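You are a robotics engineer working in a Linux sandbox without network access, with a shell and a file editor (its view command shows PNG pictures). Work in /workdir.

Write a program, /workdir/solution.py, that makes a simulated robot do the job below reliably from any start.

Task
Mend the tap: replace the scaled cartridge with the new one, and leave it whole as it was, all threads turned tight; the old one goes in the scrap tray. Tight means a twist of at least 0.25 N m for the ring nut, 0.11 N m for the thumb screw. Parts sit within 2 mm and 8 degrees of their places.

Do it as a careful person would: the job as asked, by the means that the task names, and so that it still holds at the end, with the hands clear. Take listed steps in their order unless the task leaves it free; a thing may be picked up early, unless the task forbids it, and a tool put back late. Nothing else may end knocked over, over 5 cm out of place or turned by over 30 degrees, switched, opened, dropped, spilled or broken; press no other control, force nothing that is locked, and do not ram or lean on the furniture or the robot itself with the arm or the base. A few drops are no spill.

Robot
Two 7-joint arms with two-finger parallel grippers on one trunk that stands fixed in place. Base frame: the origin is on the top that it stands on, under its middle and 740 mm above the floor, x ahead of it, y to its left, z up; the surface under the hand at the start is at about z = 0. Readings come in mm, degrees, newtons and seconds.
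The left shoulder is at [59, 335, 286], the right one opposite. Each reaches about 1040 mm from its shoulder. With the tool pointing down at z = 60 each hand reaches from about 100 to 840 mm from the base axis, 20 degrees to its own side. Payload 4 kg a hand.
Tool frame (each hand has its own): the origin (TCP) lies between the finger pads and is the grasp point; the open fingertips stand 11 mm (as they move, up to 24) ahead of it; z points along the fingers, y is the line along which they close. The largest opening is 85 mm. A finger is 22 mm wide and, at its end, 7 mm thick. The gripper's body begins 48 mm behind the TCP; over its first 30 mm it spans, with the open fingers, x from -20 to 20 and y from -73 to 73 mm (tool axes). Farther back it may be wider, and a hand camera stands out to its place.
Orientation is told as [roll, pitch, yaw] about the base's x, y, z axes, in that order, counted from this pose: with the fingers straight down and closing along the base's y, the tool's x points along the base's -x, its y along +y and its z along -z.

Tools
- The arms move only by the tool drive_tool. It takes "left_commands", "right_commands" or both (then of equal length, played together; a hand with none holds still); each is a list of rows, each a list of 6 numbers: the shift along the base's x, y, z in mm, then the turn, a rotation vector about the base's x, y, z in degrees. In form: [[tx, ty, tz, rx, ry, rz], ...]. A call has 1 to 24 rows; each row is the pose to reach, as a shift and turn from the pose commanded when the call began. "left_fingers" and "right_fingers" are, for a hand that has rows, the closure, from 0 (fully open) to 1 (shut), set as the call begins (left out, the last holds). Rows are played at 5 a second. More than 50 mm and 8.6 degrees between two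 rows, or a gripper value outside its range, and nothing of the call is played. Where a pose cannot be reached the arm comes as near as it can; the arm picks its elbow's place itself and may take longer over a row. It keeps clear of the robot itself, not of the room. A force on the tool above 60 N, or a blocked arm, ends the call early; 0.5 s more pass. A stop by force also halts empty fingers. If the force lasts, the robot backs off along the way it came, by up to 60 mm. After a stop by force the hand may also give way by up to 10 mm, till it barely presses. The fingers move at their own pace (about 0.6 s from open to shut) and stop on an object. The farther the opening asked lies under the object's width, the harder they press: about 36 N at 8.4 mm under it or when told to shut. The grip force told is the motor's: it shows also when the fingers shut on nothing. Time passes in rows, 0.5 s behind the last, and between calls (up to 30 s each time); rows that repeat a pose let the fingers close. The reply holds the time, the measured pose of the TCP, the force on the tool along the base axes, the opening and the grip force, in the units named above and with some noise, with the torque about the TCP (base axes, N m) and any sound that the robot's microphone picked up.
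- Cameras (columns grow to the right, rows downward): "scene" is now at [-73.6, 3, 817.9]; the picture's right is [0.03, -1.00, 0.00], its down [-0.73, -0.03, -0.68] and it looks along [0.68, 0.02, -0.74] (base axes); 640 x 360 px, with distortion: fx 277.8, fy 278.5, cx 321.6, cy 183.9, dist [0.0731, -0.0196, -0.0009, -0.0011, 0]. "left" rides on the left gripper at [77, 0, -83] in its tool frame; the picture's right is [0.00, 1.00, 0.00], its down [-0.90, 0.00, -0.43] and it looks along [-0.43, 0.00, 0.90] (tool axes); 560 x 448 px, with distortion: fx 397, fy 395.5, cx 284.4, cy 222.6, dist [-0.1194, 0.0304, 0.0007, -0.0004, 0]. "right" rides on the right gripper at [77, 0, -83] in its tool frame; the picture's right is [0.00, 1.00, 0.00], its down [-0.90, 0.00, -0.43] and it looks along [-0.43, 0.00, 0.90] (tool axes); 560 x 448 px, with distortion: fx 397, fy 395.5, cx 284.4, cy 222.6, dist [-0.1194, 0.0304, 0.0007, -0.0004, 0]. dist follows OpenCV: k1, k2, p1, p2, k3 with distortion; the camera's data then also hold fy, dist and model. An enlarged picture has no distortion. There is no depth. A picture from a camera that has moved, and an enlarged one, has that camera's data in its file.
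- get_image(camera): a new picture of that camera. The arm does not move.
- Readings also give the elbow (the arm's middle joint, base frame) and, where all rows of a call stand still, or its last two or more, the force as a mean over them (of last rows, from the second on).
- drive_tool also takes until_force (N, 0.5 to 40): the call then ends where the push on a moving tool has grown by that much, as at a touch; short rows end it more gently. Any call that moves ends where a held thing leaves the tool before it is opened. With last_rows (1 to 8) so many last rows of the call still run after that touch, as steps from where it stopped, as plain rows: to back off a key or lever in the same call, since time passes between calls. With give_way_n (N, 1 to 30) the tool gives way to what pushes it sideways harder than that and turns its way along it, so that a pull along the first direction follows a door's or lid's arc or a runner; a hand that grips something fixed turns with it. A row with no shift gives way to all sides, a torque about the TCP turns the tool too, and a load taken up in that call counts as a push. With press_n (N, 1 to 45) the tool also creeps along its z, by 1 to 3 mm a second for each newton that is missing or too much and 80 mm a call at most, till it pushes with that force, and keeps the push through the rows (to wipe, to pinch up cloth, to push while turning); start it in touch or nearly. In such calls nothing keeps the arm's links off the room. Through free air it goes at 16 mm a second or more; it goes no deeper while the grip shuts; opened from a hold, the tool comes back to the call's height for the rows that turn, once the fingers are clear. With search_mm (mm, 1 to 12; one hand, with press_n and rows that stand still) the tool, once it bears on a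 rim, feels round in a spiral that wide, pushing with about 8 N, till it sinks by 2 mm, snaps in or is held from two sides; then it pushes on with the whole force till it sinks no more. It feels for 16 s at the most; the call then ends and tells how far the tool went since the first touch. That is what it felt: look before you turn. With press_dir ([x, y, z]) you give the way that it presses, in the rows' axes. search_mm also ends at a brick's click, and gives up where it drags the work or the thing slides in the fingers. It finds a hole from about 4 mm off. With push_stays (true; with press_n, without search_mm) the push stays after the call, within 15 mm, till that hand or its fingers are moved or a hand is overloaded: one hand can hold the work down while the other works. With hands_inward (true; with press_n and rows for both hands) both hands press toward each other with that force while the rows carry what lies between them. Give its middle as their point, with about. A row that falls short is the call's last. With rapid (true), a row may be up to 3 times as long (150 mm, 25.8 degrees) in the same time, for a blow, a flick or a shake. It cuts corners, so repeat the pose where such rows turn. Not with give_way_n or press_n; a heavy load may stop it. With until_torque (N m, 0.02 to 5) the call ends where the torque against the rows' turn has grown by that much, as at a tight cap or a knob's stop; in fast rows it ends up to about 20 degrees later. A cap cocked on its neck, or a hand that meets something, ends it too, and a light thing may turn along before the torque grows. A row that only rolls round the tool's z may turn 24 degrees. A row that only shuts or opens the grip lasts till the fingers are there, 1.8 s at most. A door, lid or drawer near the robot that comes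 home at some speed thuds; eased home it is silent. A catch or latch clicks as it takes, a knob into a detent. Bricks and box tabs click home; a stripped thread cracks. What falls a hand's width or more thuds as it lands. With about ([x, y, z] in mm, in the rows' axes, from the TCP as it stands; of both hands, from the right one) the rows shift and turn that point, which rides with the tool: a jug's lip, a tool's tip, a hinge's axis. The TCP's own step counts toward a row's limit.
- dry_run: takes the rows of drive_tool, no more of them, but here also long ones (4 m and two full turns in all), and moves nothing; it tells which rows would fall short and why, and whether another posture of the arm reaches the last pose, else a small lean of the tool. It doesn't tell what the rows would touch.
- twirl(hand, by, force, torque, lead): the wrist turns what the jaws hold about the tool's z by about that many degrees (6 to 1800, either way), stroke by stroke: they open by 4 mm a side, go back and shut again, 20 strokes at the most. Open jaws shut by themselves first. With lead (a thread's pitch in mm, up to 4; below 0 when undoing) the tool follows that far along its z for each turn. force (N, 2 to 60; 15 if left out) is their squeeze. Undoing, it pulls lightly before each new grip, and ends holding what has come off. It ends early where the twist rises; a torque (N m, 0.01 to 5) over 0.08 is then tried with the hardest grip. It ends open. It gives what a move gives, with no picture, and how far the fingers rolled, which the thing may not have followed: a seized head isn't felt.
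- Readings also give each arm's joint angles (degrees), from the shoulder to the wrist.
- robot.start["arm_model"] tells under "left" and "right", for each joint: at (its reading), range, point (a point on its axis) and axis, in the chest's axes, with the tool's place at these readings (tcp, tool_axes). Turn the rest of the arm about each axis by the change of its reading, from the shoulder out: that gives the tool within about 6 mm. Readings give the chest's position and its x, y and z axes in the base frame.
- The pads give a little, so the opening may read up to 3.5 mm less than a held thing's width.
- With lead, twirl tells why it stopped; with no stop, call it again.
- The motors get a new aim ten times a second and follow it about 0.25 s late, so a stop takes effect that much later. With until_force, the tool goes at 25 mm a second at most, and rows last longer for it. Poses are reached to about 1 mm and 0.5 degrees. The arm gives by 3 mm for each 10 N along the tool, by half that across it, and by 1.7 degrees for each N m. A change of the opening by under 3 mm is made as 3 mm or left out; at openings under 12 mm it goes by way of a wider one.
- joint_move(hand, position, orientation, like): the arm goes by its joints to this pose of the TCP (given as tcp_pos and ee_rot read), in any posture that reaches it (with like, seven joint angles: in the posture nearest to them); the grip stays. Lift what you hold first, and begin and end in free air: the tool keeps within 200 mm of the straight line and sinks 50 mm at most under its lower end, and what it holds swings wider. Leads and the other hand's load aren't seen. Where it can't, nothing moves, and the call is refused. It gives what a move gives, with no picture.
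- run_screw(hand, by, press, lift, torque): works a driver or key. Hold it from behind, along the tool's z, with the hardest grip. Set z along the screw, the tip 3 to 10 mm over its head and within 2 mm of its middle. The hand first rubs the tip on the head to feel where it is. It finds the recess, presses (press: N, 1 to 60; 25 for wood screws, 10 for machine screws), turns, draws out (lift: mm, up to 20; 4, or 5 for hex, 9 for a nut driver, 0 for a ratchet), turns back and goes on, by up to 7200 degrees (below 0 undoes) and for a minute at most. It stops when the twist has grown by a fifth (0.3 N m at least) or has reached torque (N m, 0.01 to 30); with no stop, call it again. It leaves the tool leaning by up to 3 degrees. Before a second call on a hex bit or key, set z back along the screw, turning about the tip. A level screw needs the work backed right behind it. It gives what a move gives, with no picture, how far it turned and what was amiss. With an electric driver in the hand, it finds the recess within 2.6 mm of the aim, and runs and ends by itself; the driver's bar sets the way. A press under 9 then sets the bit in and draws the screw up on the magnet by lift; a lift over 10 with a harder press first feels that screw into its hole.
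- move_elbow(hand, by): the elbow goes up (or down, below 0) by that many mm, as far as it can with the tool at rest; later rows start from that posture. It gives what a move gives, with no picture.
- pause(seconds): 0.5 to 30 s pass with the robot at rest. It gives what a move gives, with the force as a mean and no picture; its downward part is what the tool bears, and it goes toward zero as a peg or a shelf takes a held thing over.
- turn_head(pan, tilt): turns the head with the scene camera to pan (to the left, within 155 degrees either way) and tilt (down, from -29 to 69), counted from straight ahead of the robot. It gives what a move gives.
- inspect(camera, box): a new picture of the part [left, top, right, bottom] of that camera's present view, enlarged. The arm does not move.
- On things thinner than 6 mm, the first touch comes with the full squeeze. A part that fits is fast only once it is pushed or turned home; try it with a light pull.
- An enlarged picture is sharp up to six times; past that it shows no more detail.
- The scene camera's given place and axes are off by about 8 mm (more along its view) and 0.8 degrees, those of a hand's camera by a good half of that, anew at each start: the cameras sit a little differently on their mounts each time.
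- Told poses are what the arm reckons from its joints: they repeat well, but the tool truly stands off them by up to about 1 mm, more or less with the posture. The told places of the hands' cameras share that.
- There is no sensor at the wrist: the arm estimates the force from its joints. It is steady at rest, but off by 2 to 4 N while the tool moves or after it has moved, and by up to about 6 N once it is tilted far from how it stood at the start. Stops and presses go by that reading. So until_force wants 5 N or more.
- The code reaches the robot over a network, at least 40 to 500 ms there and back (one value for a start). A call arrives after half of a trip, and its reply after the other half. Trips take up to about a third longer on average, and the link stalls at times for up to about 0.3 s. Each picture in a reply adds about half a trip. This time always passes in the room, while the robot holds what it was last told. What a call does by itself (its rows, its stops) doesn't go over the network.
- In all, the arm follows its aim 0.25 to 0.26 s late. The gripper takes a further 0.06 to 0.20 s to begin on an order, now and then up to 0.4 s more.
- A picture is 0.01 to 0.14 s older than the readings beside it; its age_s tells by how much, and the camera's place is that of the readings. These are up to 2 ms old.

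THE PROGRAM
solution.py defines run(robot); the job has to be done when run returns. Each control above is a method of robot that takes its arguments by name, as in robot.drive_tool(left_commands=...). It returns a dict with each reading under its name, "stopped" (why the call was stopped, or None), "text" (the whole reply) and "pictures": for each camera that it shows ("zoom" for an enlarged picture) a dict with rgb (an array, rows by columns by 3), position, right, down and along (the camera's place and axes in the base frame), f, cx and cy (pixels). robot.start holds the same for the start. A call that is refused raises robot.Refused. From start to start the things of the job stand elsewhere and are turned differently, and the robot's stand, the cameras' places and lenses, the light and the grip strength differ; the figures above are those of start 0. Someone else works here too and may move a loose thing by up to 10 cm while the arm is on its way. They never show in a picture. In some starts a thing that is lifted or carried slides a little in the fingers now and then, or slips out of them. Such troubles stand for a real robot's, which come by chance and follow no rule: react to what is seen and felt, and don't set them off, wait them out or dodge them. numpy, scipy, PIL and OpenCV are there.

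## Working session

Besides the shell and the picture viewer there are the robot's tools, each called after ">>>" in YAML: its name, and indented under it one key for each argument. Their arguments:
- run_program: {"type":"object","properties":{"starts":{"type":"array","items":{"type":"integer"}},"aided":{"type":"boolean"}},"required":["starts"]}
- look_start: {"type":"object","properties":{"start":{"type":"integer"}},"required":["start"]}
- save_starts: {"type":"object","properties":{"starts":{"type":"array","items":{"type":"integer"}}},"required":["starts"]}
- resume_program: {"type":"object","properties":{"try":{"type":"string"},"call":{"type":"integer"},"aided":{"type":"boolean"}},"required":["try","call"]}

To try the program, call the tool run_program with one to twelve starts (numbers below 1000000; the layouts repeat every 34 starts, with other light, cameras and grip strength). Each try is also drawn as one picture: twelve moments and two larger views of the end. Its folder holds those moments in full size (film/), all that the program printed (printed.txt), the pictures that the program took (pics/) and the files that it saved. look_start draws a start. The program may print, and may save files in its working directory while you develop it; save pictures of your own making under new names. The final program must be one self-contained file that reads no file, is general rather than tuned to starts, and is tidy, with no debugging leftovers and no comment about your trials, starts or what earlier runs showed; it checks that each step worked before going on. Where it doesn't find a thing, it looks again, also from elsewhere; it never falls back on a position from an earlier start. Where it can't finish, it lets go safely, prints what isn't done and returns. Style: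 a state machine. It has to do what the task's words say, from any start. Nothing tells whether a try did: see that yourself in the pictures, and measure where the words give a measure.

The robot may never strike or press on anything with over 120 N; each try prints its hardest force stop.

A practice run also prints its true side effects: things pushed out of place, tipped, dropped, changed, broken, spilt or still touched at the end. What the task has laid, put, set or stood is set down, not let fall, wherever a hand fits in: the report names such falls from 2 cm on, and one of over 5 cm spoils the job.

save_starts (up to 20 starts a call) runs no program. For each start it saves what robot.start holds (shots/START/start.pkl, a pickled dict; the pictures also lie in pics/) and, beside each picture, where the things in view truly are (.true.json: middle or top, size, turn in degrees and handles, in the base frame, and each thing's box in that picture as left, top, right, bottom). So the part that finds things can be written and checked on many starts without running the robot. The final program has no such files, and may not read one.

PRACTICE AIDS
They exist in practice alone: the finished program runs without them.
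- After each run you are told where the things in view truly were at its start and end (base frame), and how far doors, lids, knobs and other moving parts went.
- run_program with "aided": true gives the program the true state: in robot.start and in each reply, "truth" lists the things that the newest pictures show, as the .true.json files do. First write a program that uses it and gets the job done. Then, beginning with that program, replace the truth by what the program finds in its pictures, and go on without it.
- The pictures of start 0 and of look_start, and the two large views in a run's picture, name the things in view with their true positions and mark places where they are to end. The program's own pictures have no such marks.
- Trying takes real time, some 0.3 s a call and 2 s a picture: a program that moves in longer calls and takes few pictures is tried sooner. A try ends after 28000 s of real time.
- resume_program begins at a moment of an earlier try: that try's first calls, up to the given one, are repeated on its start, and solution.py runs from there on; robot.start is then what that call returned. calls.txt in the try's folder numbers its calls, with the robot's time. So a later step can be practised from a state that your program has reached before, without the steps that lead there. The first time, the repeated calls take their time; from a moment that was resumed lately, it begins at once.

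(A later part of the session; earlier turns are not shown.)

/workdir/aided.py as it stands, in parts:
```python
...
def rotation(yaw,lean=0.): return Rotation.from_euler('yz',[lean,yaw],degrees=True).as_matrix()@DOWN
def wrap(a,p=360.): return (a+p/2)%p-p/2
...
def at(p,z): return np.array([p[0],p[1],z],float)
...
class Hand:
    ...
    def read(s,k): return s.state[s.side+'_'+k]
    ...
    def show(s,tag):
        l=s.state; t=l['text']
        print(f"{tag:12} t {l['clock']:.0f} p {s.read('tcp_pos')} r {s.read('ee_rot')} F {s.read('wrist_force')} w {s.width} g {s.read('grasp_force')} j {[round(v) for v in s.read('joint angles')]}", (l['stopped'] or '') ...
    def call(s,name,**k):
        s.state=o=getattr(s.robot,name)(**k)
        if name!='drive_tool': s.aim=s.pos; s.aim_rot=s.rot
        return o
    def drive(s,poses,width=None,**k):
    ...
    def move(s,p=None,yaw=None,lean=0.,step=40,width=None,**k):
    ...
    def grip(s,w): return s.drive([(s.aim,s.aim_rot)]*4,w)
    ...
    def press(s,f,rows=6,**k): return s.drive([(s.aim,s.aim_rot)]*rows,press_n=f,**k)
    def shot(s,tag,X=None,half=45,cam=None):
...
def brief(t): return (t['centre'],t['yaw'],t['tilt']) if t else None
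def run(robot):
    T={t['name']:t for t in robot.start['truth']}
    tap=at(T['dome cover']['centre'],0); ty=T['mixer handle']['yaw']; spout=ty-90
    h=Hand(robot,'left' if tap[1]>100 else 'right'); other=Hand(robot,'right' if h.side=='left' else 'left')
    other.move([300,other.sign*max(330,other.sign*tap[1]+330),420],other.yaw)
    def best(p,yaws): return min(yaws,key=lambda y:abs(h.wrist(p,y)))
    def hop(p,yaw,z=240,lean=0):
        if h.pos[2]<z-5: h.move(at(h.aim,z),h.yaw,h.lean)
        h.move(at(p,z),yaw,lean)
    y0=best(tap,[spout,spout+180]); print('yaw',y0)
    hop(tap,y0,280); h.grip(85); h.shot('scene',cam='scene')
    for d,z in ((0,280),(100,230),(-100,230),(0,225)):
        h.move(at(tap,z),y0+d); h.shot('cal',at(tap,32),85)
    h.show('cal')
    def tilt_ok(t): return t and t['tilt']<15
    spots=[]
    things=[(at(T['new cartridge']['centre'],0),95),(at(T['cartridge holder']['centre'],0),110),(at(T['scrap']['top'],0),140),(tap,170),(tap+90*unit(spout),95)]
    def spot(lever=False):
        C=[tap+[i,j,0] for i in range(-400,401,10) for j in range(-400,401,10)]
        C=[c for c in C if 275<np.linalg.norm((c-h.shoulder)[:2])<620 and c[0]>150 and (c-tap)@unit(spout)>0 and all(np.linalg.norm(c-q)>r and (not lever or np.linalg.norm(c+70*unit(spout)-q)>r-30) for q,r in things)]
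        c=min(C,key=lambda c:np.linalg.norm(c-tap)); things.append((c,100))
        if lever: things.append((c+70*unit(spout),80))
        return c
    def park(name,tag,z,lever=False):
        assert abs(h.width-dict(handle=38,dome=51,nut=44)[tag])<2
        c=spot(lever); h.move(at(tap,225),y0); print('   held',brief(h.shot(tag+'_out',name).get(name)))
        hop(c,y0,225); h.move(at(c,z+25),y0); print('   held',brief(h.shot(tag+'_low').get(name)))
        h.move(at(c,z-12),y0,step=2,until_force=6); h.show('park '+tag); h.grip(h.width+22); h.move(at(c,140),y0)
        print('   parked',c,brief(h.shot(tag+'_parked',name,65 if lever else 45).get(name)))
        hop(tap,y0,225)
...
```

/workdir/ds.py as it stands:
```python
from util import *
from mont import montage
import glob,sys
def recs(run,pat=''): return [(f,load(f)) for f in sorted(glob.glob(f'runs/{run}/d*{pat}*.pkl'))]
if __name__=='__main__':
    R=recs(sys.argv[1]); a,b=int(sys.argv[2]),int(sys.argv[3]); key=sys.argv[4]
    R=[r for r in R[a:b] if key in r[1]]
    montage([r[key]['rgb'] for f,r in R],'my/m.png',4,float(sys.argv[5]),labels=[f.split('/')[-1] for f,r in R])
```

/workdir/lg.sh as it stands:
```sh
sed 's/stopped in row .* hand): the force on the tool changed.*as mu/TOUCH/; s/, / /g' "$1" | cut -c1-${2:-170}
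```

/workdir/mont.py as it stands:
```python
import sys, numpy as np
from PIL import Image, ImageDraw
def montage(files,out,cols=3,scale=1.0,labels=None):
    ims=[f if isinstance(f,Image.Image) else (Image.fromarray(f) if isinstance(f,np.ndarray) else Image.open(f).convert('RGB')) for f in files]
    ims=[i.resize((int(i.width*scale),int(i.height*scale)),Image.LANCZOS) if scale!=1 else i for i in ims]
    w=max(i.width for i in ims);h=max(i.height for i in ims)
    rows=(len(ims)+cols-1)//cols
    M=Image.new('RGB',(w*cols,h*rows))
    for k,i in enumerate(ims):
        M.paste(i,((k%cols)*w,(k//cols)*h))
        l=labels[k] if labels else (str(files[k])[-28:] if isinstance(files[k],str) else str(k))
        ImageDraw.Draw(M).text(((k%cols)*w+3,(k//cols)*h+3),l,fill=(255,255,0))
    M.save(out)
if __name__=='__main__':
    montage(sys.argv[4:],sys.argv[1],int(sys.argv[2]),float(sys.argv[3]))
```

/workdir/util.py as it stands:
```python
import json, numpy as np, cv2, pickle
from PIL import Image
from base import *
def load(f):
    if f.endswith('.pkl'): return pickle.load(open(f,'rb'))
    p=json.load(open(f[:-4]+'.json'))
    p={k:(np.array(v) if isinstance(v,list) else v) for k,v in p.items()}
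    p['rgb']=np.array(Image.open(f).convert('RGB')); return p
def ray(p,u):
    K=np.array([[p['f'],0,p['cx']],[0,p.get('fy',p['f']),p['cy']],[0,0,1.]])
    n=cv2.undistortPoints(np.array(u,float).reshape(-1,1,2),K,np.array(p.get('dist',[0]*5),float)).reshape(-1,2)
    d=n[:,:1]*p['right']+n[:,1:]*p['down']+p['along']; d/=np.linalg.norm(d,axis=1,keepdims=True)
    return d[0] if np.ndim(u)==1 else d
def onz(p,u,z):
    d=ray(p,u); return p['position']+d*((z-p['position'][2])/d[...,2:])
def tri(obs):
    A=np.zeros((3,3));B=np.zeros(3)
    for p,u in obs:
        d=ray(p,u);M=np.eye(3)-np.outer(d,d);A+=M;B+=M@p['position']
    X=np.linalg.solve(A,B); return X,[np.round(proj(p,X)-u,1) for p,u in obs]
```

View /workdir/my/m1.png

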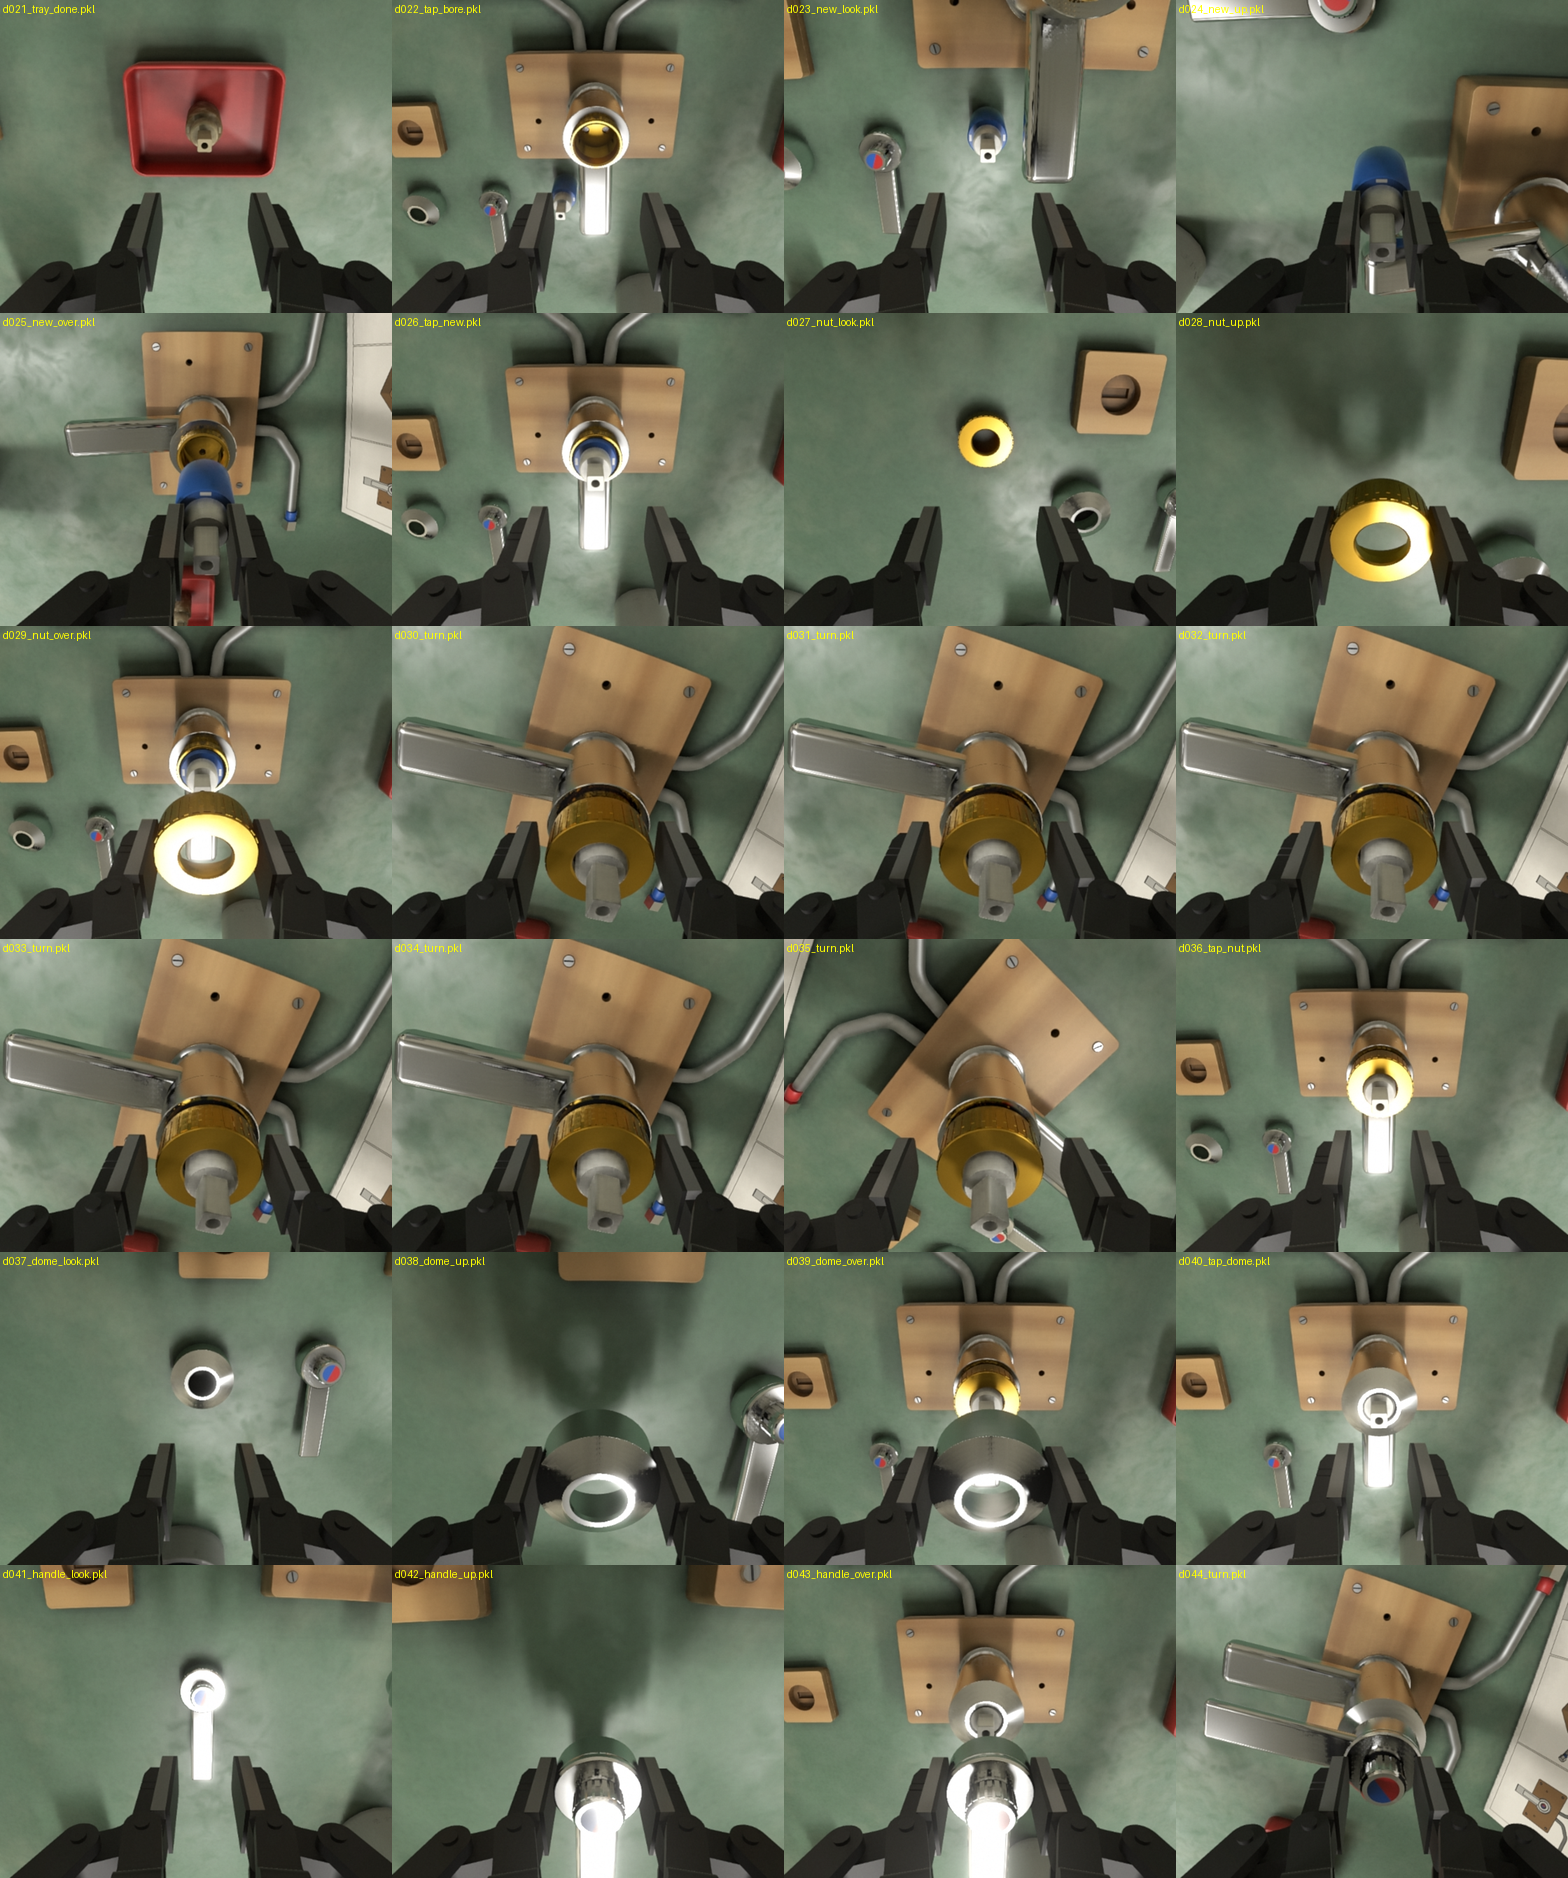

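View /workdir/my/m.png

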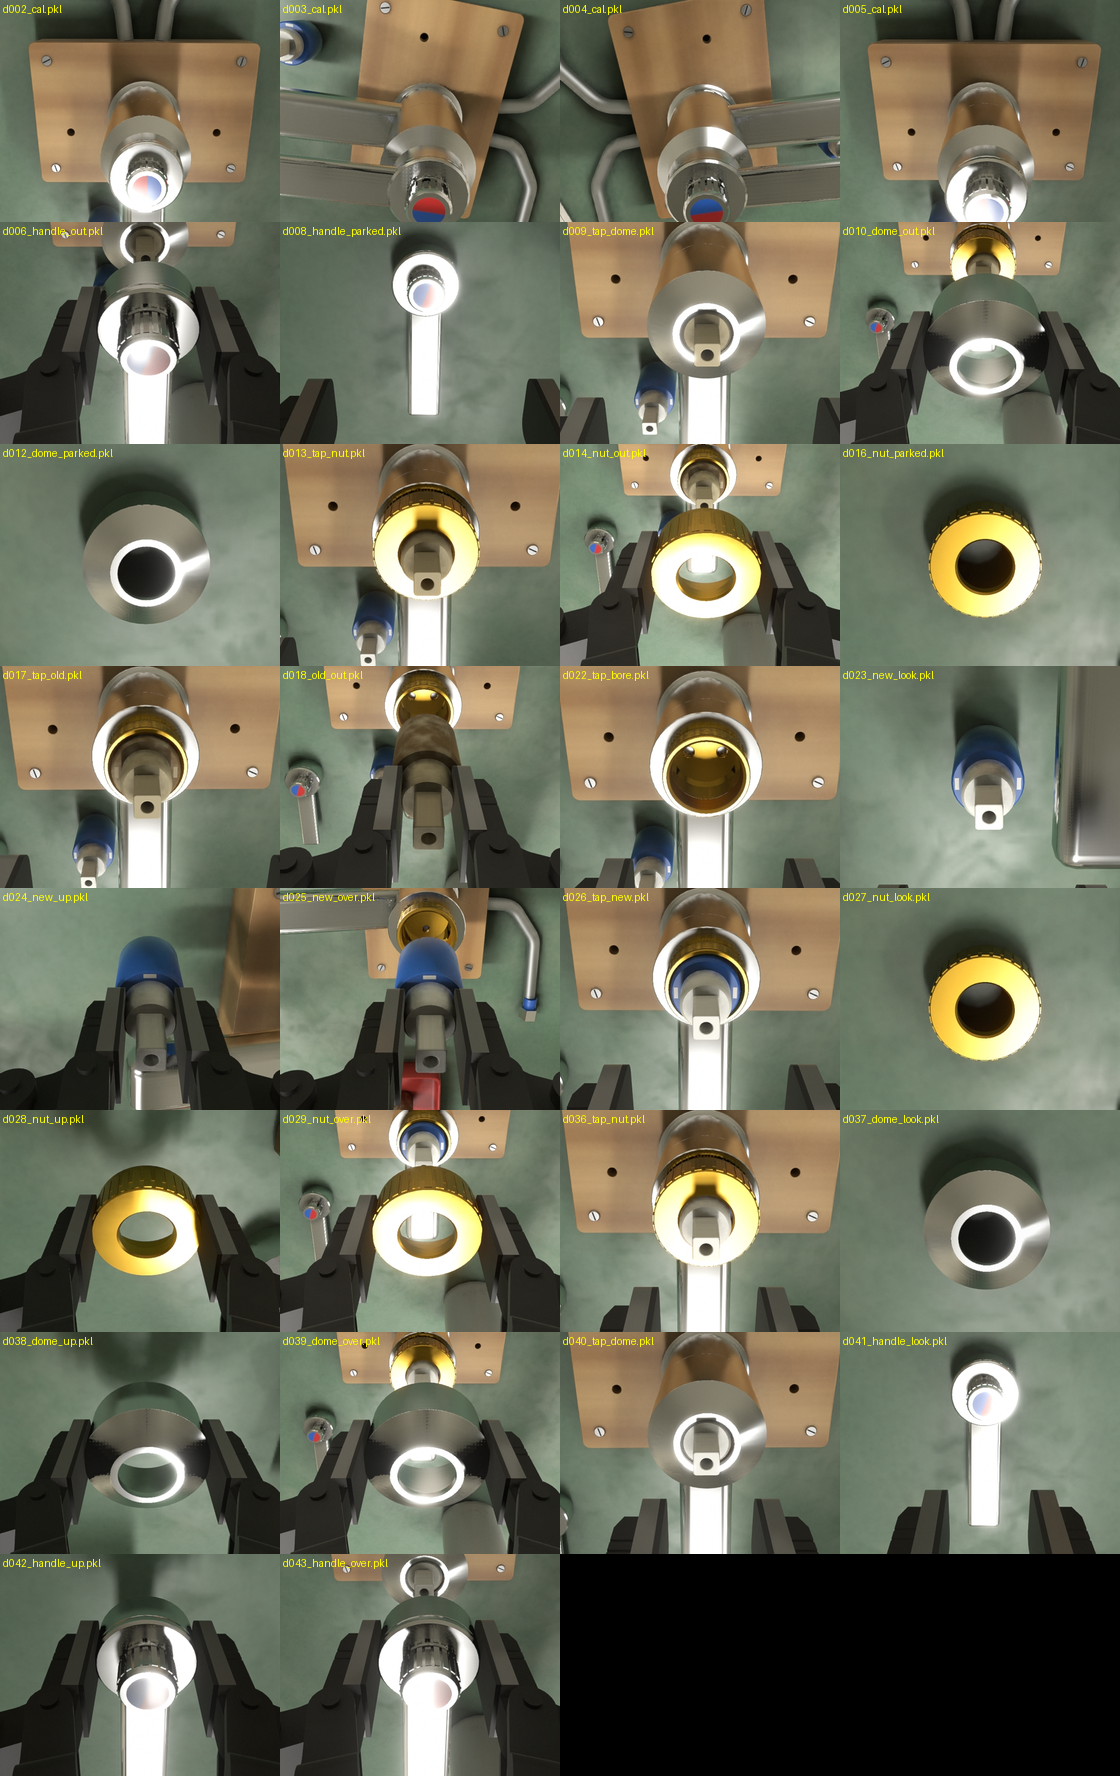

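```bash
cd /workdir; for s in 2 3 26; do echo == $s; grep -E "^(cal|undo|try|tighten|twirl|mid|old|dome|STOP|SHORT)" runs/017_start$s/printed.txt | sed 's/ F .* j / j /; s/, / /g' | cut -c1-130 | head -36; done; python3 -c "
import pickle;d=pickle.load(open('shots/0/start.pkl','rb'));import json;print(json.dumps(d['arm_model']['right'],default=lambda x:x.tolist()))"
```

```text
== 2
cal          t 25 p [380.3 250.3 225.4] r [0.0 -0.2 -180.0] j [9 9 -5 113 1 58 -15]   
mid -194.8
undo         t 43 p [379.9 249.8 193.6] r [0.3 0.0 -94.3] j [75 42 98 119 -43 73 -45]   
undo         t 53 p [379.9 249.5 193.9] r [0.3 -0.2 -94.9] j [75 42 98 119 -44 74 -44]   
undo         t 63 p [379.9 249.7 194.5] r [0.5 0.0 -94.6] j [75 42 98 119 -43 73 -45]   
undo         t 73 p [379.8 248.9 193.8] r [0.2 0.0 -94.8] j [75 42 98 119 -44 74 -45]   
undo         t 83 p [379.7 249.1 194.1] r [0.3 -0.1 -94.7] j [75 41 98 119 -44 73 -45]   
undo         t 93 p [379.8 249.7 193.6] r [0.3 0.0 -94.9] j [75 41 98 119 -43 73 -45]   
undo         t 102 p [379.9 249.6 193.8] r [0.2 -0.1 -94.7] j [75 42 98 119 -44 74 -45]   
undo         t 112 p [379.8 249.6 193.5] r [-0.2 0.3 -94.6] j [75 42 98 118 -43 74 -45]   
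try          t 114 p [379.5 249.8 198.4] r [-0.1 0.3 -94.6] j [75 42 98 118 -43 74 -46]   
dome         t 150 p [379.7 249.7 164.8] r [0.0 -0.1 -179.8] j [66 25 70 121 -30 53 20]  heard: pop 
undo         t 183 p [380.0 250.0 144.5] r [0.1 0.1 -94.7] j [71 46 92 123 -51 69 -39]   
undo         t 193 p [379.9 249.7 144.4] r [0.3 0.0 -94.6] j [71 46 92 124 -51 69 -39]   
undo         t 203 p [380.0 249.3 144.5] r [0.3 -0.1 -94.7] j [71 46 92 124 -51 69 -39]   
undo         t 213 p [379.8 249.4 143.7] r [0.1 0.1 -94.5] j [71 47 92 123 -51 69 -39]   
undo         t 223 p [380.0 249.2 144.0] r [0.0 0.0 -94.9] j [70 46 92 123 -51 69 -39]   
undo         t 232 p [380.4 249.6 144.0] r [0.0 0.0 -94.7] j [70 46 92 123 -51 69 -39]   
try          t 234 p [379.2 249.8 149.2] r [0.0 0.0 -94.8] j [71 46 92 123 -50 69 -40]   
old          t 265 p [380.3 250.4 188.2] r [-0.1 0.0 -179.9] j [72 26 79 119 -30 59 22]   
old          t 268 p [380.3 250.0 224.6] r [0.0 -0.1 -179.9] j [77 23 84 115 -26 65 18]   
tighten      t 345 p [379.9 249.6 143.2] r [-0.1 -0.1 65.0] j [141 -67 76 123 63 88 28]   
tighten      t 355 p [379.4 249.0 143.4] r [0.0 0.1 64.9] j [142 -69 74 123 64 91 27]   
tighten      t 366 p [379.6 249.3 143.1] r [-0.1 0.1 65.0] j [141 -68 75 123 64 89 28]   
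tighten      t 376 p [379.5 248.9 143.0] r [-0.1 0.2 64.9] j [142 -70 73 123 64 92 26]   
tighten      t 387 p [379.3 248.9 143.3] r [-0.1 0.3 64.9] j [142 -70 74 123 64 92 26]   
tighten      t 398 p [379.9 250.1 143.3] r [-0.1 -0.1 65.5] j [142 -69 74 123 64 91 26]   
tighten      t 409 p [380.0 249.9 143.6] r [-0.2 0.1 65.4] j [142 -69 74 123 64 91 26]   
twirl        t 434 p [380.2 249.6 144.3] r [0.0 -0.1 174.9] j [138 -42 98 123 49 61 -61] the twist at the wrist rose to the torque
SHORT        t 446 p [230.5 44.6 225.1] r [0.0 -0.1 180.0] j [176 -31 92 115 34 68 -97]   
SHORT        t 446 p [230.7 44.8 224.1] r [0.0 -0.1 -180.0] j [176 -30 94 115 33 67 -96]   
SHORT        t 448 p [230.6 45.0 222.7] r [0.2 0.0 -179.7] j [175 -32 92 115 35 68 -98]   
SHORT        t 449 p [230.6 45.0 221.7] r [0.3 0.0 -179.7] j [176 -30 94 115 33 66 -96]   
SHORT        t 449 p [231.9 44.2 221.8] r [0.2 0.0 -179.7] j [176 -30 94 115 33 66 -96]   
== 3
cal          t 26 p [600.4 29.1 225.3] r [0.0 0.1 -90.1] j [32 53 -4 38 3 89 55]   
mid -145.1
undo         t 48 p [599.3 30.3 192.3] r [0.0 -0.4 -44.8] j [20 59 -47 43 40 89 85]   
undo         t 60 p [598.6 30.8 193.1] r [0.1 0.2 -44.7] j [19 60 -52 42 43 90 84]   
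undo         t 71 p [598.6 30.6 193.7] r [0.3 0.1 -44.7] j [19 60 -50 43 41 89 85]   
undo         t 83 p [598.5 30.8 193.8] r [0.1 0.1 -44.8] j [19 61 -53 42 44 90 84]   
undo         t 95 p [599.2 30.1 194.2] r [0.3 0.0 -44.8] j [19 60 -51 43 43 90 84]   
undo         t 107 p [598.5 30.6 194.1] r [0.2 0.0 -44.6] j [20 60 -49 43 41 89 85]   
undo         t 119 p [598.7 30.8 193.7] r [0.0 0.3 -44.8] j [19 61 -53 42 44 90 84]   
undo         t 131 p [598.9 30.5 194.0] r [-0.1 0.2 -44.6] j [19 60 -52 42 43 90 85]   
try          t 133 p [599.8 30.0 198.5] r [0.1 0.1 -44.2] j [19 60 -52 42 43 91 85]   
dome         t 174 p [600.3 30.5 165.6] r [-0.1 -0.2 -90.0] j [20 60 -44 45 37 85 40]  heard: pop 
undo         t 214 p [598.9 30.6 142.7] r [0.1 0.1 -44.8] j [16 66 -63 48 55 88 78]   
undo         t 226 p [598.7 30.4 143.9] r [0.2 0.0 -44.8] j [17 64 -54 48 47 84 81]   
undo         t 238 p [598.3 30.8 143.8] r [0.1 0.2 -44.6] j [17 64 -54 48 47 84 81]   
undo         t 250 p [598.8 30.6 144.0] r [0.1 0.2 -44.9] j [17 64 -54 48 47 84 81]   
undo         t 262 p [598.3 30.9 144.5] r [0.2 0.2 -44.3] j [17 63 -54 48 47 84 81]   
undo         t 274 p [599.1 30.2 143.6] r [0.0 0.3 -44.5] j [17 64 -54 48 46 85 81]   
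try          t 276 p [599.1 30.3 146.9] r [0.0 0.0 -44.1] j [17 63 -54 48 47 85 82]   
old          t 310 p [599.5 29.5 165.4] r [-0.8 0.0 -90.0] j [20 61 -46 44 39 86 40]   
STOP         t 314 p [599.5 28.7 170.0] r [-2.9 -0.8 -90.1] j [21 62 -45 39 37 90 42] stopped in row 15 (right hand): the arm was 
old          t 314 p [599.5 28.7 170.0] r [-2.9 -0.8 -90.1] j [21 62 -45 39 37 90 42] stopped in row 15 (right hand): the arm was 
STOP         t 318 p [599.6 21.5 170.5] r [-8.7 11.2 -128.0] j [8 55 -46 60 26 68 8] stopped in row 8 (right hand): the arm was bl
== 26
cal          t 28 p [379.8 -250.2 224.7] r [0.1 -0.1 -179.8] j [39 9 29 114 -5 58 -8]   
mid -172.10000000000002
undo         t 46 p [380.4 -250.1 193.8] r [0.3 -0.2 -72.0] j [-42 41 -88 116 45 70 43]   
undo         t 56 p [380.3 -250.0 194.1] r [0.4 0.0 -71.9] j [-42 41 -88 116 45 70 44]   
undo         t 66 p [380.4 -250.3 194.2] r [0.0 0.1 -71.9] j [-42 41 -88 115 44 70 44]   
undo         t 76 p [380.7 -250.4 193.9] r [0.2 0.1 -71.8] j [-42 41 -88 116 45 70 44]   
undo         t 86 p [380.5 -250.3 194.1] r [0.2 0.3 -72.0] j [-42 41 -88 115 44 70 44]   
undo         t 96 p [380.2 -249.4 193.6] r [0.3 0.0 -72.3] j [-42 41 -88 116 45 70 43]   
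undo         t 106 p [380.1 -249.2 193.9] r [0.3 0.1 -72.2] j [-42 41 -88 116 45 70 43]   
undo         t 116 p [380.2 -249.7 194.1] r [0.0 0.3 -71.8] j [-42 42 -88 115 45 70 44]   
try          t 118 p [379.6 -250.9 199.5] r [-0.2 0.2 -71.9] j [-42 41 -89 115 44 71 44]   
dome         t 157 p [380.0 -250.4 165.4] r [0.2 0.0 -180.0] j [-29 24 -57 118 26 51 -42]  heard: pop 
undo         t 192 p [380.4 -249.9 144.3] r [0.4 0.1 -72.1] j [-38 59 -95 120 61 79 26]   
undo         t 202 p [380.2 -249.7 144.2] r [0.3 0.1 -71.8] j [-38 47 -84 120 53 66 36]   
undo         t 212 p [380.3 -249.9 143.9] r [0.3 0.2 -71.9] j [-38 47 -84 120 53 66 36]   
undo         t 222 p [380.5 -249.9 144.1] r [0.1 0.1 -72.0] j [-38 47 -84 120 53 66 36]   
undo         t 232 p [380.6 -249.7 144.3] r [0.1 0.0 -72.0] j [-38 47 -84 120 53 66 36]   
undo         t 242 p [380.6 -250.4 143.7] r [0.1 -0.2 -71.8] j [-38 47 -84 120 53 66 36]   
try          t 243 p [379.6 -250.1 148.9] r [-0.1 -0.2 -72.1] j [-38 46 -84 120 52 67 37]   
old          t 277 p [380.5 -250.5 188.2] r [0.3 0.0 -179.8] j [-32 22 -60 116 24 55 -40]   
old          t 281 p [380.6 -250.1 224.5] r [0.3 0.0 -179.8] j [-36 19 -63 112 19 61 -35]   
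tighten      t 365 p [380.3 -250.9 142.9] r [-0.6 0.1 88.0] j [63 27 67 124 -33 49 -68]   
tighten      t 375 p [380.4 -251.2 143.0] r [-0.3 0.3 87.9] j [63 27 67 123 -33 50 -68]   
tighten      t 385 p [380.3 -251.4 142.9] r [-0.3 0.1 87.8] j [63 27 67 124 -34 50 -68]   
tighten      t 395 p [380.4 -251.3 142.5] r [-0.4 0.2 87.8] j [63 28 67 124 -34 50 -68]   
tighten      t 405 p [380.3 -251.2 142.7] r [-0.2 0.0 87.9] j [63 27 66 124 -33 50 -68]   
tighten      t 415 p [380.3 -248.1 143.7] r [-0.3 -0.2 88.6] j [63 27 67 123 -34 50 -67]   
tighten      t 425 p [380.5 -248.7 144.1] r [-0.3 -0.1 88.5] j [64 28 69 123 -35 51 -66]   
twirl        t 452 p [380.8 -250.5 143.3] r [0.0 0.2 130.9] j [-14 21 -35 121 18 43 -82] the twist at the wrist rose to the torque
dome touch   t 488 p [380.8 -249.7 143.4] r [-0.2 0.1 -179.9] j [-22 24 -47 120 24 45 -40] stopped in row 4 (right hand): the forc
dome top     t 495 p [380.2 -250.0 171.3] r [0.2 -0.2 179.6] j [-24 21 -49 118 20 50 -36] stopped in row 9 (right hand): the force
tighten      t 536 p [380.4 -250.0 193.2] r [-0.2 -0.1 87.9] j [67 19 68 119 -22 56 -79]   
tighten      t 546 p [380.4 -250.0 193.3] r [-0.2 -0.2 88.1] j [67 19 68 119 -22 56 -79]   
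tighten      t 556 p [380.3 -250.1 193.3] r [-0.3 0.0 87.7] j [67 19 68 119 -22 56 -80]   
tighten      t 566 p [380.4 -250.3 193.3] r [-0.4 0.0 88.0] j [67 19 68 119 -22 55 -80]   
tighten      t 577 p [380.5 -250.4 193.3] r [-0.4 -0.2 87.7] j [67 19 68 119 -22 56 -80]   
{"at": [30.56, 5.12, -3.27, 79.06, 0.27, 95.8, 146.2], "range": [[-175.0, 175.0], [-126.0, 126.0], [-175.0, 175.0], [2.0, 145.0], [-175.0, 175.0], [-117.0, 117.0], [-175.0, 175.0]], "point": [[60.0, -330.0, -128.3], [62.7, -334.6, 0.0], [82.1, -330.6, 209.6], [94.8, -315.7, 419.1], [263.5, -195.1, 440.3], [351.0, -136.3, 451.1], [350.9, -136.1, 283.6]], "axis": [[0.0, 0.0, 1.0], [-0.5085, 0.8611, 0.0], [-0.0769, -0.0454, -0.996], [-0.5566, 0.8307, 0.0051], [-0.8268, -0.5533, -0.1015], [-0.5562, 0.831, 0.0004], [-0.0002, -0.0006, 1.0]], "slides": [false, false, false, false, false, false, false], "tcp": [351.0, -136.0, 141.6], "tool_axes": [[-1.0, 0.0002, -0.0002], [0.0001, 1.0, 0.0006], [0.0002, 0.0006, -1.0]]}
```

```bash
cd /workdir; awk '$0 ~ /./' runs/017_start12/calls.txt | head -3 | cut -c1-200; grep -n "" runs/017_start12/calls.txt | awk -F: '$1>250' | cut -c1-150 | head -60; sh lg.sh runs/017_start12/printed.txt | grep -E "held|look|seated|parked" | head -40
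```

```text
1 2.1 s drive_tool
2 5.3 s drive_tool
3 6.7 s drive_tool
251:251 463.1 s drive_tool
252:252 464.9 s drive_tool
253:253 467.3 s drive_tool
254:254 469.5 s drive_tool
255:255 470.7 s drive_tool
256:256 471.6 s drive_tool
257:257 471.7 s get_image
258:258 471.9 s inspect
259:259 473.7 s drive_tool
260:260 474.9 s drive_tool
261:261 474.9 s get_image
262:262 475.0 s inspect
263:263 476.0 s drive_tool
264:264 477.4 s drive_tool
265:265 479.1 s drive_tool
266:266 480.7 s drive_tool
267:267 481.8 s drive_tool
268:268 481.9 s get_image
269:269 482.0 s inspect
270:270 483.6 s drive_tool
271:271 485.3 s drive_tool
272:272 485.4 s get_image
273:273 485.5 s inspect
274:274 486.5 s drive_tool
275:275 490.1 s drive_tool
276:276 491.9 s drive_tool
277:277 492.9 s drive_tool
278:278 494.6 s drive_tool
279:279 496.2 s drive_tool
280:280 498.5 s drive_tool
281:281 503.3 s drive_tool
282:282 507.9 s drive_tool
283:283 508.9 s drive_tool
284:284 508.9 s get_image
285:285 513.6 s drive_tool
286:286 518.8 s drive_tool
287:287 520.5 s drive_tool
288:288 525.1 s drive_tool
289:289 529.6 s drive_tool
290:290 530.5 s drive_tool
291:291 535.1 s drive_tool
292:292 539.8 s drive_tool
293:293 540.7 s drive_tool
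294:294 545.9 s drive_tool
295:295 550.3 s drive_tool
296:296 552.0 s drive_tool
297:297 557.0 s drive_tool
298:298 562.1 s drive_tool
299:299 563.0 s drive_tool
300:300 563.1 s get_image
301:301 567.7 s drive_tool
302:302 572.3 s drive_tool
303:303 573.3 s drive_tool
304:304 573.3 s get_image
305:305 578.6 s drive_tool
306:306 583.9 s drive_tool
307:307 585.0 s drive_tool
308:308 585.1 s get_image
309:309 590.3 s drive_tool
310:310 595.5 s drive_tool
   held ([500.0 -3.0 210.0] 0.0 4)
   held ([369.0 -114.0 36.0] 0.0 4)
   parked [370. -80.   0.] ([370.0 -112.0 13.0] 0.0 0)
   held ([500.0 30.0 214.0] 0.0 0)
   held ([610.0 -100.0 40.0] 6.0 0)
   parked [ 610. -100.    0.] ([610.0 -100.0 15.0] 6.0 0)
   held ([500.0 30.0 215.0] 64.0 0)
   held ([459.0 -150.0 41.0] 64.0 0)
   parked [ 460. -150.    0.] ([457.0 -148.0 10.0] 63.0 0)
   held ([500.0 30.0 196.0] 0.0 0)
   look [ 225. -174.    0.] ([225.0 -174.0 36.0] -175.0 0) 
   held ([225.0 -173.0 76.0] -175.0 1)
   held ([500.0 31.0 195.0] -179.0 1)
   seated ([501.0 30.0 129.0] -179.0 1)
   look [ 460. -150.    0.] ([457.0 -148.0 10.0] 63.0 0) 
   held ([505.0 -201.0 10.0] 63.0 0)
   held ([505.0 -201.0 10.0] 63.0 0)
   seated ([505.0 -201.0 10.0] 63.0 0)
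   look [ 610. -100.    0.] ([610.0 -100.0 15.0] 6.0 0) 
   held ([609.0 -100.0 55.0] 6.0 0)
   held ([500.0 29.0 214.0] 6.0 0)
   seated ([500.0 30.0 131.0] 7.0 0)
   look [370. -80.   0.] ([370.0 -112.0 13.0] 0.0 0) 
   held ([369.0 -112.0 53.0] 0.0 0)
   held ([500.0 -3.0 211.0] 0.0 0)
```

```bash
cd /workdir; python3 - <<'E'
src=open('aided.py').read()
src=src[:src.index('def run(robot):')]
open('lib0.py','w').write(src)
open('solution.py','w').write(src+'''
def run(robot):
    h=Hand(robot,'right'); tap=np.array([500,30,0.]); h.show('start')
    def look(tag):
        t=h.shot(tag,at(tap,172),30); print('   ',tag,[brief(t.get(n)) for n in ('thumb screw','mixer handle','new cartridge')])
    look('stuck')
    for f in (4,8):
        h.press(f,4); h.show(f'press {f}'); look('press')
    h.grip(60); h.show('open'); look('open')
    h.move(at(tap,196),-90); look('up'); h.grip(36); look('narrow'); h.grip(30); h.move(at(tap,194),-90); h.grip(0); h.show('shut'); look('shut')
    h.grip(40); h.move(at(tap,240),-90)
    for k in range(2):
        o=h.call('move_elbow',hand='right',by=200); h.show('elbow'); print(o['text'].split(chr(10))[-1][:200], h.read('elbow'))
    for y in (-140,-200,-80,-200,-80,-140):
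        n=int(np.ceil(abs(y-wrap(h.yaw+140)+140)/23)); t=y+140-wrap(h.yaw+140)
        h.drive([(at(tap,240),rotation(h.yaw+t*i/n)) for i in range(1,n+1)]); h.show('roll')
    h.move(at(tap,240),0); h.show('roll'); o=h.call('move_elbow',hand='right',by=200); h.show('elbow'); print(h.read('elbow'))
    j=list(h.read('joint angles')); j[6]-=200
    try:
        o=h.call('joint_move',hand='right',position=[500,30,240],orientation=[0,0,160],like=j); h.show('joint')
    except robot.Refused as e: print(e)
''')
E
```

```text
(no output)
```

>>> resume_program:
  try: "017_start12"
  call: 275
  aided: true

```text
start 12: the program ran to its end; ended at 536 s after 35 calls; force stops 0; side effects: none; picture: runs/018_start12/film.png
truly, at the start (base frame, mm): new cartridge middle [225.0, -174.0, 36.0], turned -175.0 degrees; mixer handle middle [500.0, -3.0, 162.0], turned 0.0 degrees; dome cover middle [500.0, 30.0, 131.0], turned 0.0 degrees; thumb screw middle [500.0, 30.0, 169.0], turned 0.0 degrees; scrap top [790.0, 0.0, 4.0], turned 0.0 degrees; tap leaflet middle [423.0, 288.0, 133.0], turned 6.0 degrees; cartridge holder middle [285.0, 0.0, 9.0], turned 0.0 degrees
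truly, at the end (base frame, mm): new cartridge middle [500.0, 30.0, 129.0], turned 179.0 degrees; mixer handle middle [500.0, -4.0, 160.0], turned -1.0 degrees; ring nut middle [505.0, -201.0, 10.0], turned 63.0 degrees; dome cover middle [500.0, 30.0, 131.0], turned 7.0 degrees; thumb screw middle [501.0, 107.0, 12.0], turned 136.0 degrees; scrap top [790.0, 0.0, 4.0], turned 0.0 degrees; tap leaflet middle [423.0, 289.0, 133.0], turned 6.0 degrees; cartridge holder middle [285.0, 0.0, 9.0], turned 0.0 degrees; scrap tray middle [790.0, 0.0, 15.0], turned 0.0 degrees
0.1, -0.1, -90.0] F [-0.6, -0.2, -1.1] w 38.1 g 29.9 j [12, 57, -65, 70, 50, 82, 19]  heard: thud 
    press [([537.0, 226.0, 73.0], -165.0, 138), ([498.0, -4.0, 165.0], -2.0, 5), ([500.0, 30.0, 129.0], 179.0, 1)]
open         t 495 p [500.0, 30.6, 173.0] r [0.1, -0.1, -90.0] F [-0.4, -0.1, -0.1] w 59.9 g 0.1 j [12, 57, -65, 70, 50, 82, 19]   
    open [([501.0, 107.0, 12.0], 136.0, 180), ([500.0, -4.0, 160.0], -1.0, 4), ([500.0, 30.0, 129.0], 179.0, 1)]
    up [([501.0, 107.0, 12.0], 136.0, 180), ([500.0, -4.0, 160.0], -1.0, 4), ([500.0, 30.0, 129.0], 179.0, 1)]
    narrow [([501.0, 107.0, 12.0], 136.0, 180), ([500.0, -4.0, 160.0], -1.0, 4), ([500.0, 30.0, 129.0], 179.0, 1)]
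shut         t 503 p [500.2, 29.7, 194.4] r [0.2, 0.1, -90.0] F [-1.1, -0.1, -1.6] w 0.0 g 24.3 j [12, 55, -65, 68, 48, 84, 20]   
    shut [([501.0, 107.0, 12.0], 136.0, 180), ([500.0, -4.0, 160.0], -1.0, 4), ([500.0, 30.0, 129.0], 179.0, 1)]
elbow        t 508 p [500.1, 30.4, 239.7] r [-0.2, -0.1, -89.9] F [-1.1, -0.4, -1.0] w 40.0 g 0.0 j [29, 40, -21, 63, 13, 79, 42]   
head pan, tilt: [-5.6, 55.3] [299.0, -202.8, 608.1]
elbow        t 510 p [499.9, 30.4, 239.7] r [-0.2, -0.1, -89.9] F [-0.4, -0.8, -1.4] w 40.0 g 0.0 j [37, 39, -5, 63, 3, 78, 49]   
head pan, tilt: [-5.6, 55.3] [275.0, -177.8, 614.0]
roll         t 511 p [500.5, 29.9, 239.8] r [0.1, 0.0, -140.3] F [0.1, -0.6, -1.0] w 40.0 g 0.1 j [58, 42, 39, 65, -25, 82, 17]   
roll         t 512 p [500.3, 30.0, 240.2] r [-0.1, 0.1, 159.8] F [0.2, -0.6, -0.7] w 40.0 g 0.1 j [69, 52, 74, 66, -50, 93, -28]   
roll         t 514 p [500.8, 29.8, 240.1] r [0.1, -0.1, -79.8] F [-1.4, -0.7, 0.1] w 40.0 g 0.1 j [32, 39, -15, 63, 10, 78, 55]   
roll         t 516 p [500.0, 30.7, 239.9] r [0.0, 0.1, 160.0] F [-1.1, -1.1, -0.8] w 40.0 g 0.0 j [69, 53, 74, 65, -50, 93, -28]   
roll         t 518 p [500.5, 29.7, 240.7] r [0.3, -0.2, -79.7] F [-0.8, -1.0, -1.6] w 40.0 g 0.0 j [32, 39, -15, 63, 10, 78, 55]   
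roll         t 520 p [500.1, 30.9, 239.7] r [0.0, 0.3, -140.2] F [-0.7, -1.4, -1.4] w 40.0 g 0.0 j [56, 41, 35, 65, -22, 80, 16]   
roll         t 524 p [499.9, 29.6, 239.8] r [-0.1, -0.1, 0.1] F [-0.6, 0.0, -2.4] w 40.0 g 0.0 j [40, 38, 2, 64, -1, 78, 142]   
elbow        t 525 p [499.8, 29.6, 239.6] r [-0.1, -0.1, 0.1] F [-0.7, 0.0, -2.4] w 40.0 g 0.0 j [40, 38, 2, 64, -1, 78, 141]   
[263.0, -167.1, 616.1]
joint        t 536 p [499.7, 30.1, 239.4] r [-0.1, -0.1, 160.2] F [-0.4, -1.2, -0.9] w 40.0 g 0.0 j [40, 38, 2, 64, -1, 78, -58]
```

```bash
cd /workdir; sh lg.sh runs/018_start12/printed.txt | head -8; tail -12 runs/018_start12/calls.txt; python3 ds.py 018_start12 0 3 zoom 0.9
```

```text
start        t 490 p [501.0 29.2 180.1] r [0.1 -0.1 -90.0] F [-0.8 -0.6 -1.4] w 38.1 g 31.0 j [12 56 -65 69 50 83 19] TOUCH  
    stuck [([501.0 30.0 174.0] 160.0 0) ([501.0 -4.0 168.0] 0.0 0) ([500.0 30.0 129.0] -176.0 1)]
press 4      t 492 p [500.9 29.2 179.9] r [0.2 -0.2 -90.0] F [-0.4 -2.9 2.1] w 38.1 g 30.4 j [12 56 -65 69 50 83 19]   
    press [([501.0 30.0 174.0] 160.0 0) ([501.0 -4.0 167.0] 0.0 0) ([500.0 30.0 129.0] -176.0 1)]
press 8      t 493 p [499.8 30.6 172.9] r [0.1 -0.1 -90.0] F [-0.6 -0.2 -1.1] w 38.1 g 29.9 j [12 57 -65 70 50 82 19]  heard: thud 
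    press [([537.0 226.0 73.0] -165.0 138) ([498.0 -4.0 165.0] -2.0 5) ([500.0 30.0 129.0] 179.0 1)]
open         t 495 p [500.0 30.6 173.0] r [0.1 -0.1 -90.0] F [-0.4 -0.1 -0.1] w 59.9 g 0.1 j [12 57 -65 70 50 82 19]   
    open [([501.0 107.0 12.0] 136.0 180) ([500.0 -4.0 160.0] -1.0 4) ([500.0 30.0 129.0] 179.0 1)]
299 505.8 s drive_tool
300 508.1 s move_elbow
301 509.5 s move_elbow
302 510.8 s drive_tool
303 512.2 s drive_tool
304 514.2 s drive_tool
305 516.4 s drive_tool
306 518.4 s drive_tool
307 519.8 s drive_tool
308 524.3 s drive_tool
309 525.2 s move_elbow
310 536.0 s joint_move
```

View /workdir/my/m.png

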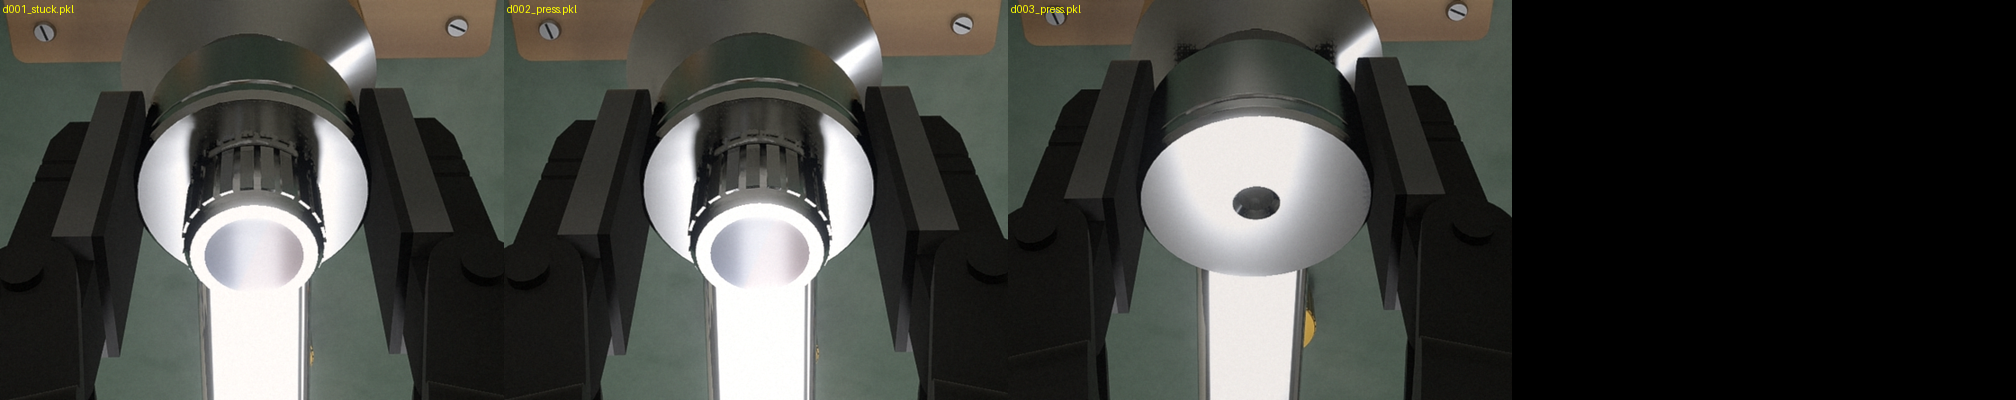

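```bash
cd /workdir; cat > vis.py <<'E'
import cv2
import numpy as np
from scipy.optimize import least_squares
from scipy.spatial.transform import Rotation

UP = np.array([0., 0., 1.])
def turn(axes, angles): return Rotation.from_euler(axes, angles, degrees=True).as_matrix()
def wrap(a, period=360.): return (a + period / 2) % period - period / 2
def heading(v): return np.degrees(np.arctan2(v[1], v[0]))
def unit(a): return np.array([np.cos(np.radians(a)), np.sin(np.radians(a)), 0.])
def at(p, z): return np.array([p[0], p[1], z], float)

class View:
    def __init__(self, picture, tool=np.eye(3), mount=np.zeros(6)):
        self.picture, self.tool = picture, tool
        self.rgb = picture['rgb']
        self.focal = np.array([picture['f'], picture.get('fy', picture['f'])])
        self.middle = np.array([picture['cx'], picture['cy']])
        self.dist = np.array(picture.get('dist', np.zeros(5)), float)
        self.fields = {}
        self.remount(mount)
    def remount(self, mount):
        told = np.array([self.picture[k] for k in ('right', 'down', 'along')], float)
        self.position = np.array(self.picture['position']) + self.tool @ mount[:3]
        self.axes = told @ Rotation.from_rotvec(self.tool @ mount[3:], degrees=True).as_matrix().T
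        return self
    def project(self, points):
        local = (points - self.position) @ self.axes.T
        depth = np.maximum(local[..., 2], 1e-3)
        x, y = local[..., 0] / depth, local[..., 1] / depth
        k1, k2, p1, p2, _ = self.dist
        r = np.minimum(x * x + y * y, 2.5)
        s = 1 + k1 * r + k2 * r * r
        return np.stack([x * s + 2 * p1 * x * y + p2 * (r + 2 * x * x), y * s + p1 * (r + 2 * y * y) + 2 * p2 * x * y], -1) * self.focal + self.middle
    def scale(self, point):
        return self.focal[0] / max(30., (point - self.position) @ self.axes[2])
    def top_down(self, centre, half, step):
        span = np.arange(-half, half + step / 2, step)
        grid = centre + np.stack(np.meshgrid(span, span, [0.], indexing='ij'), -1)[:, :, 0]
        u = self.project(grid).astype(np.float32)
        return cv2.remap(self.rgb, u[..., 0], u[..., 1], cv2.INTER_LINEAR), grid
E
python3 - <<'E'
from ds import *
from vis import *
R=recs('017_start26','cal')+recs('017_start3','cal')
ims=[]
for f,r in R:
    tap=at(r['truth']['dome cover']['centre'],32)
    ims.append(View(r['zoom']).top_down(tap,100,0.4)[0])
    print(r['zoom']['along'],r['full']['along'],r['zoom']['f'],r['zoom']['cx'],r['zoom']['rgb'].shape)
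montage(ims,'my/m.png',4,1)
E
```

```text
[-0.4297 -0.0057 -0.903 ] [-0.4298 -0.0058 -0.9029] 839.4 281.8 (445, 560, 3)
[ 0.077  -0.4278 -0.9005] [ 0.0772 -0.4278 -0.9005] 720.5 282.4 (445, 560, 3)
[ 0.0739  0.431  -0.8994] [ 0.074   0.4309 -0.8994] 716.6 279.5 (445, 560, 3)
[-0.4306 -0.0024 -0.9026] [-0.4308 -0.0027 -0.9025] 708.0 281.4 (445, 560, 3)
[ 0.0028 -0.4317 -0.9021] [ 0.0028 -0.4317 -0.9021] 830.6 282.8 (445, 560, 3)
[ 0.4224  0.0698 -0.9037] [ 0.4226  0.07   -0.9036] 720.5 281.4 (445, 560, 3)
[-0.4223  0.0703 -0.9037] [-0.4223  0.0704 -0.9037] 723.9 283.4 (445, 560, 3)
[-4.000e-04 -4.290e-01 -9.033e-01] [-2.000e-04 -4.289e-01 -9.034e-01] 708.2 282.4 (445, 560, 3)
```

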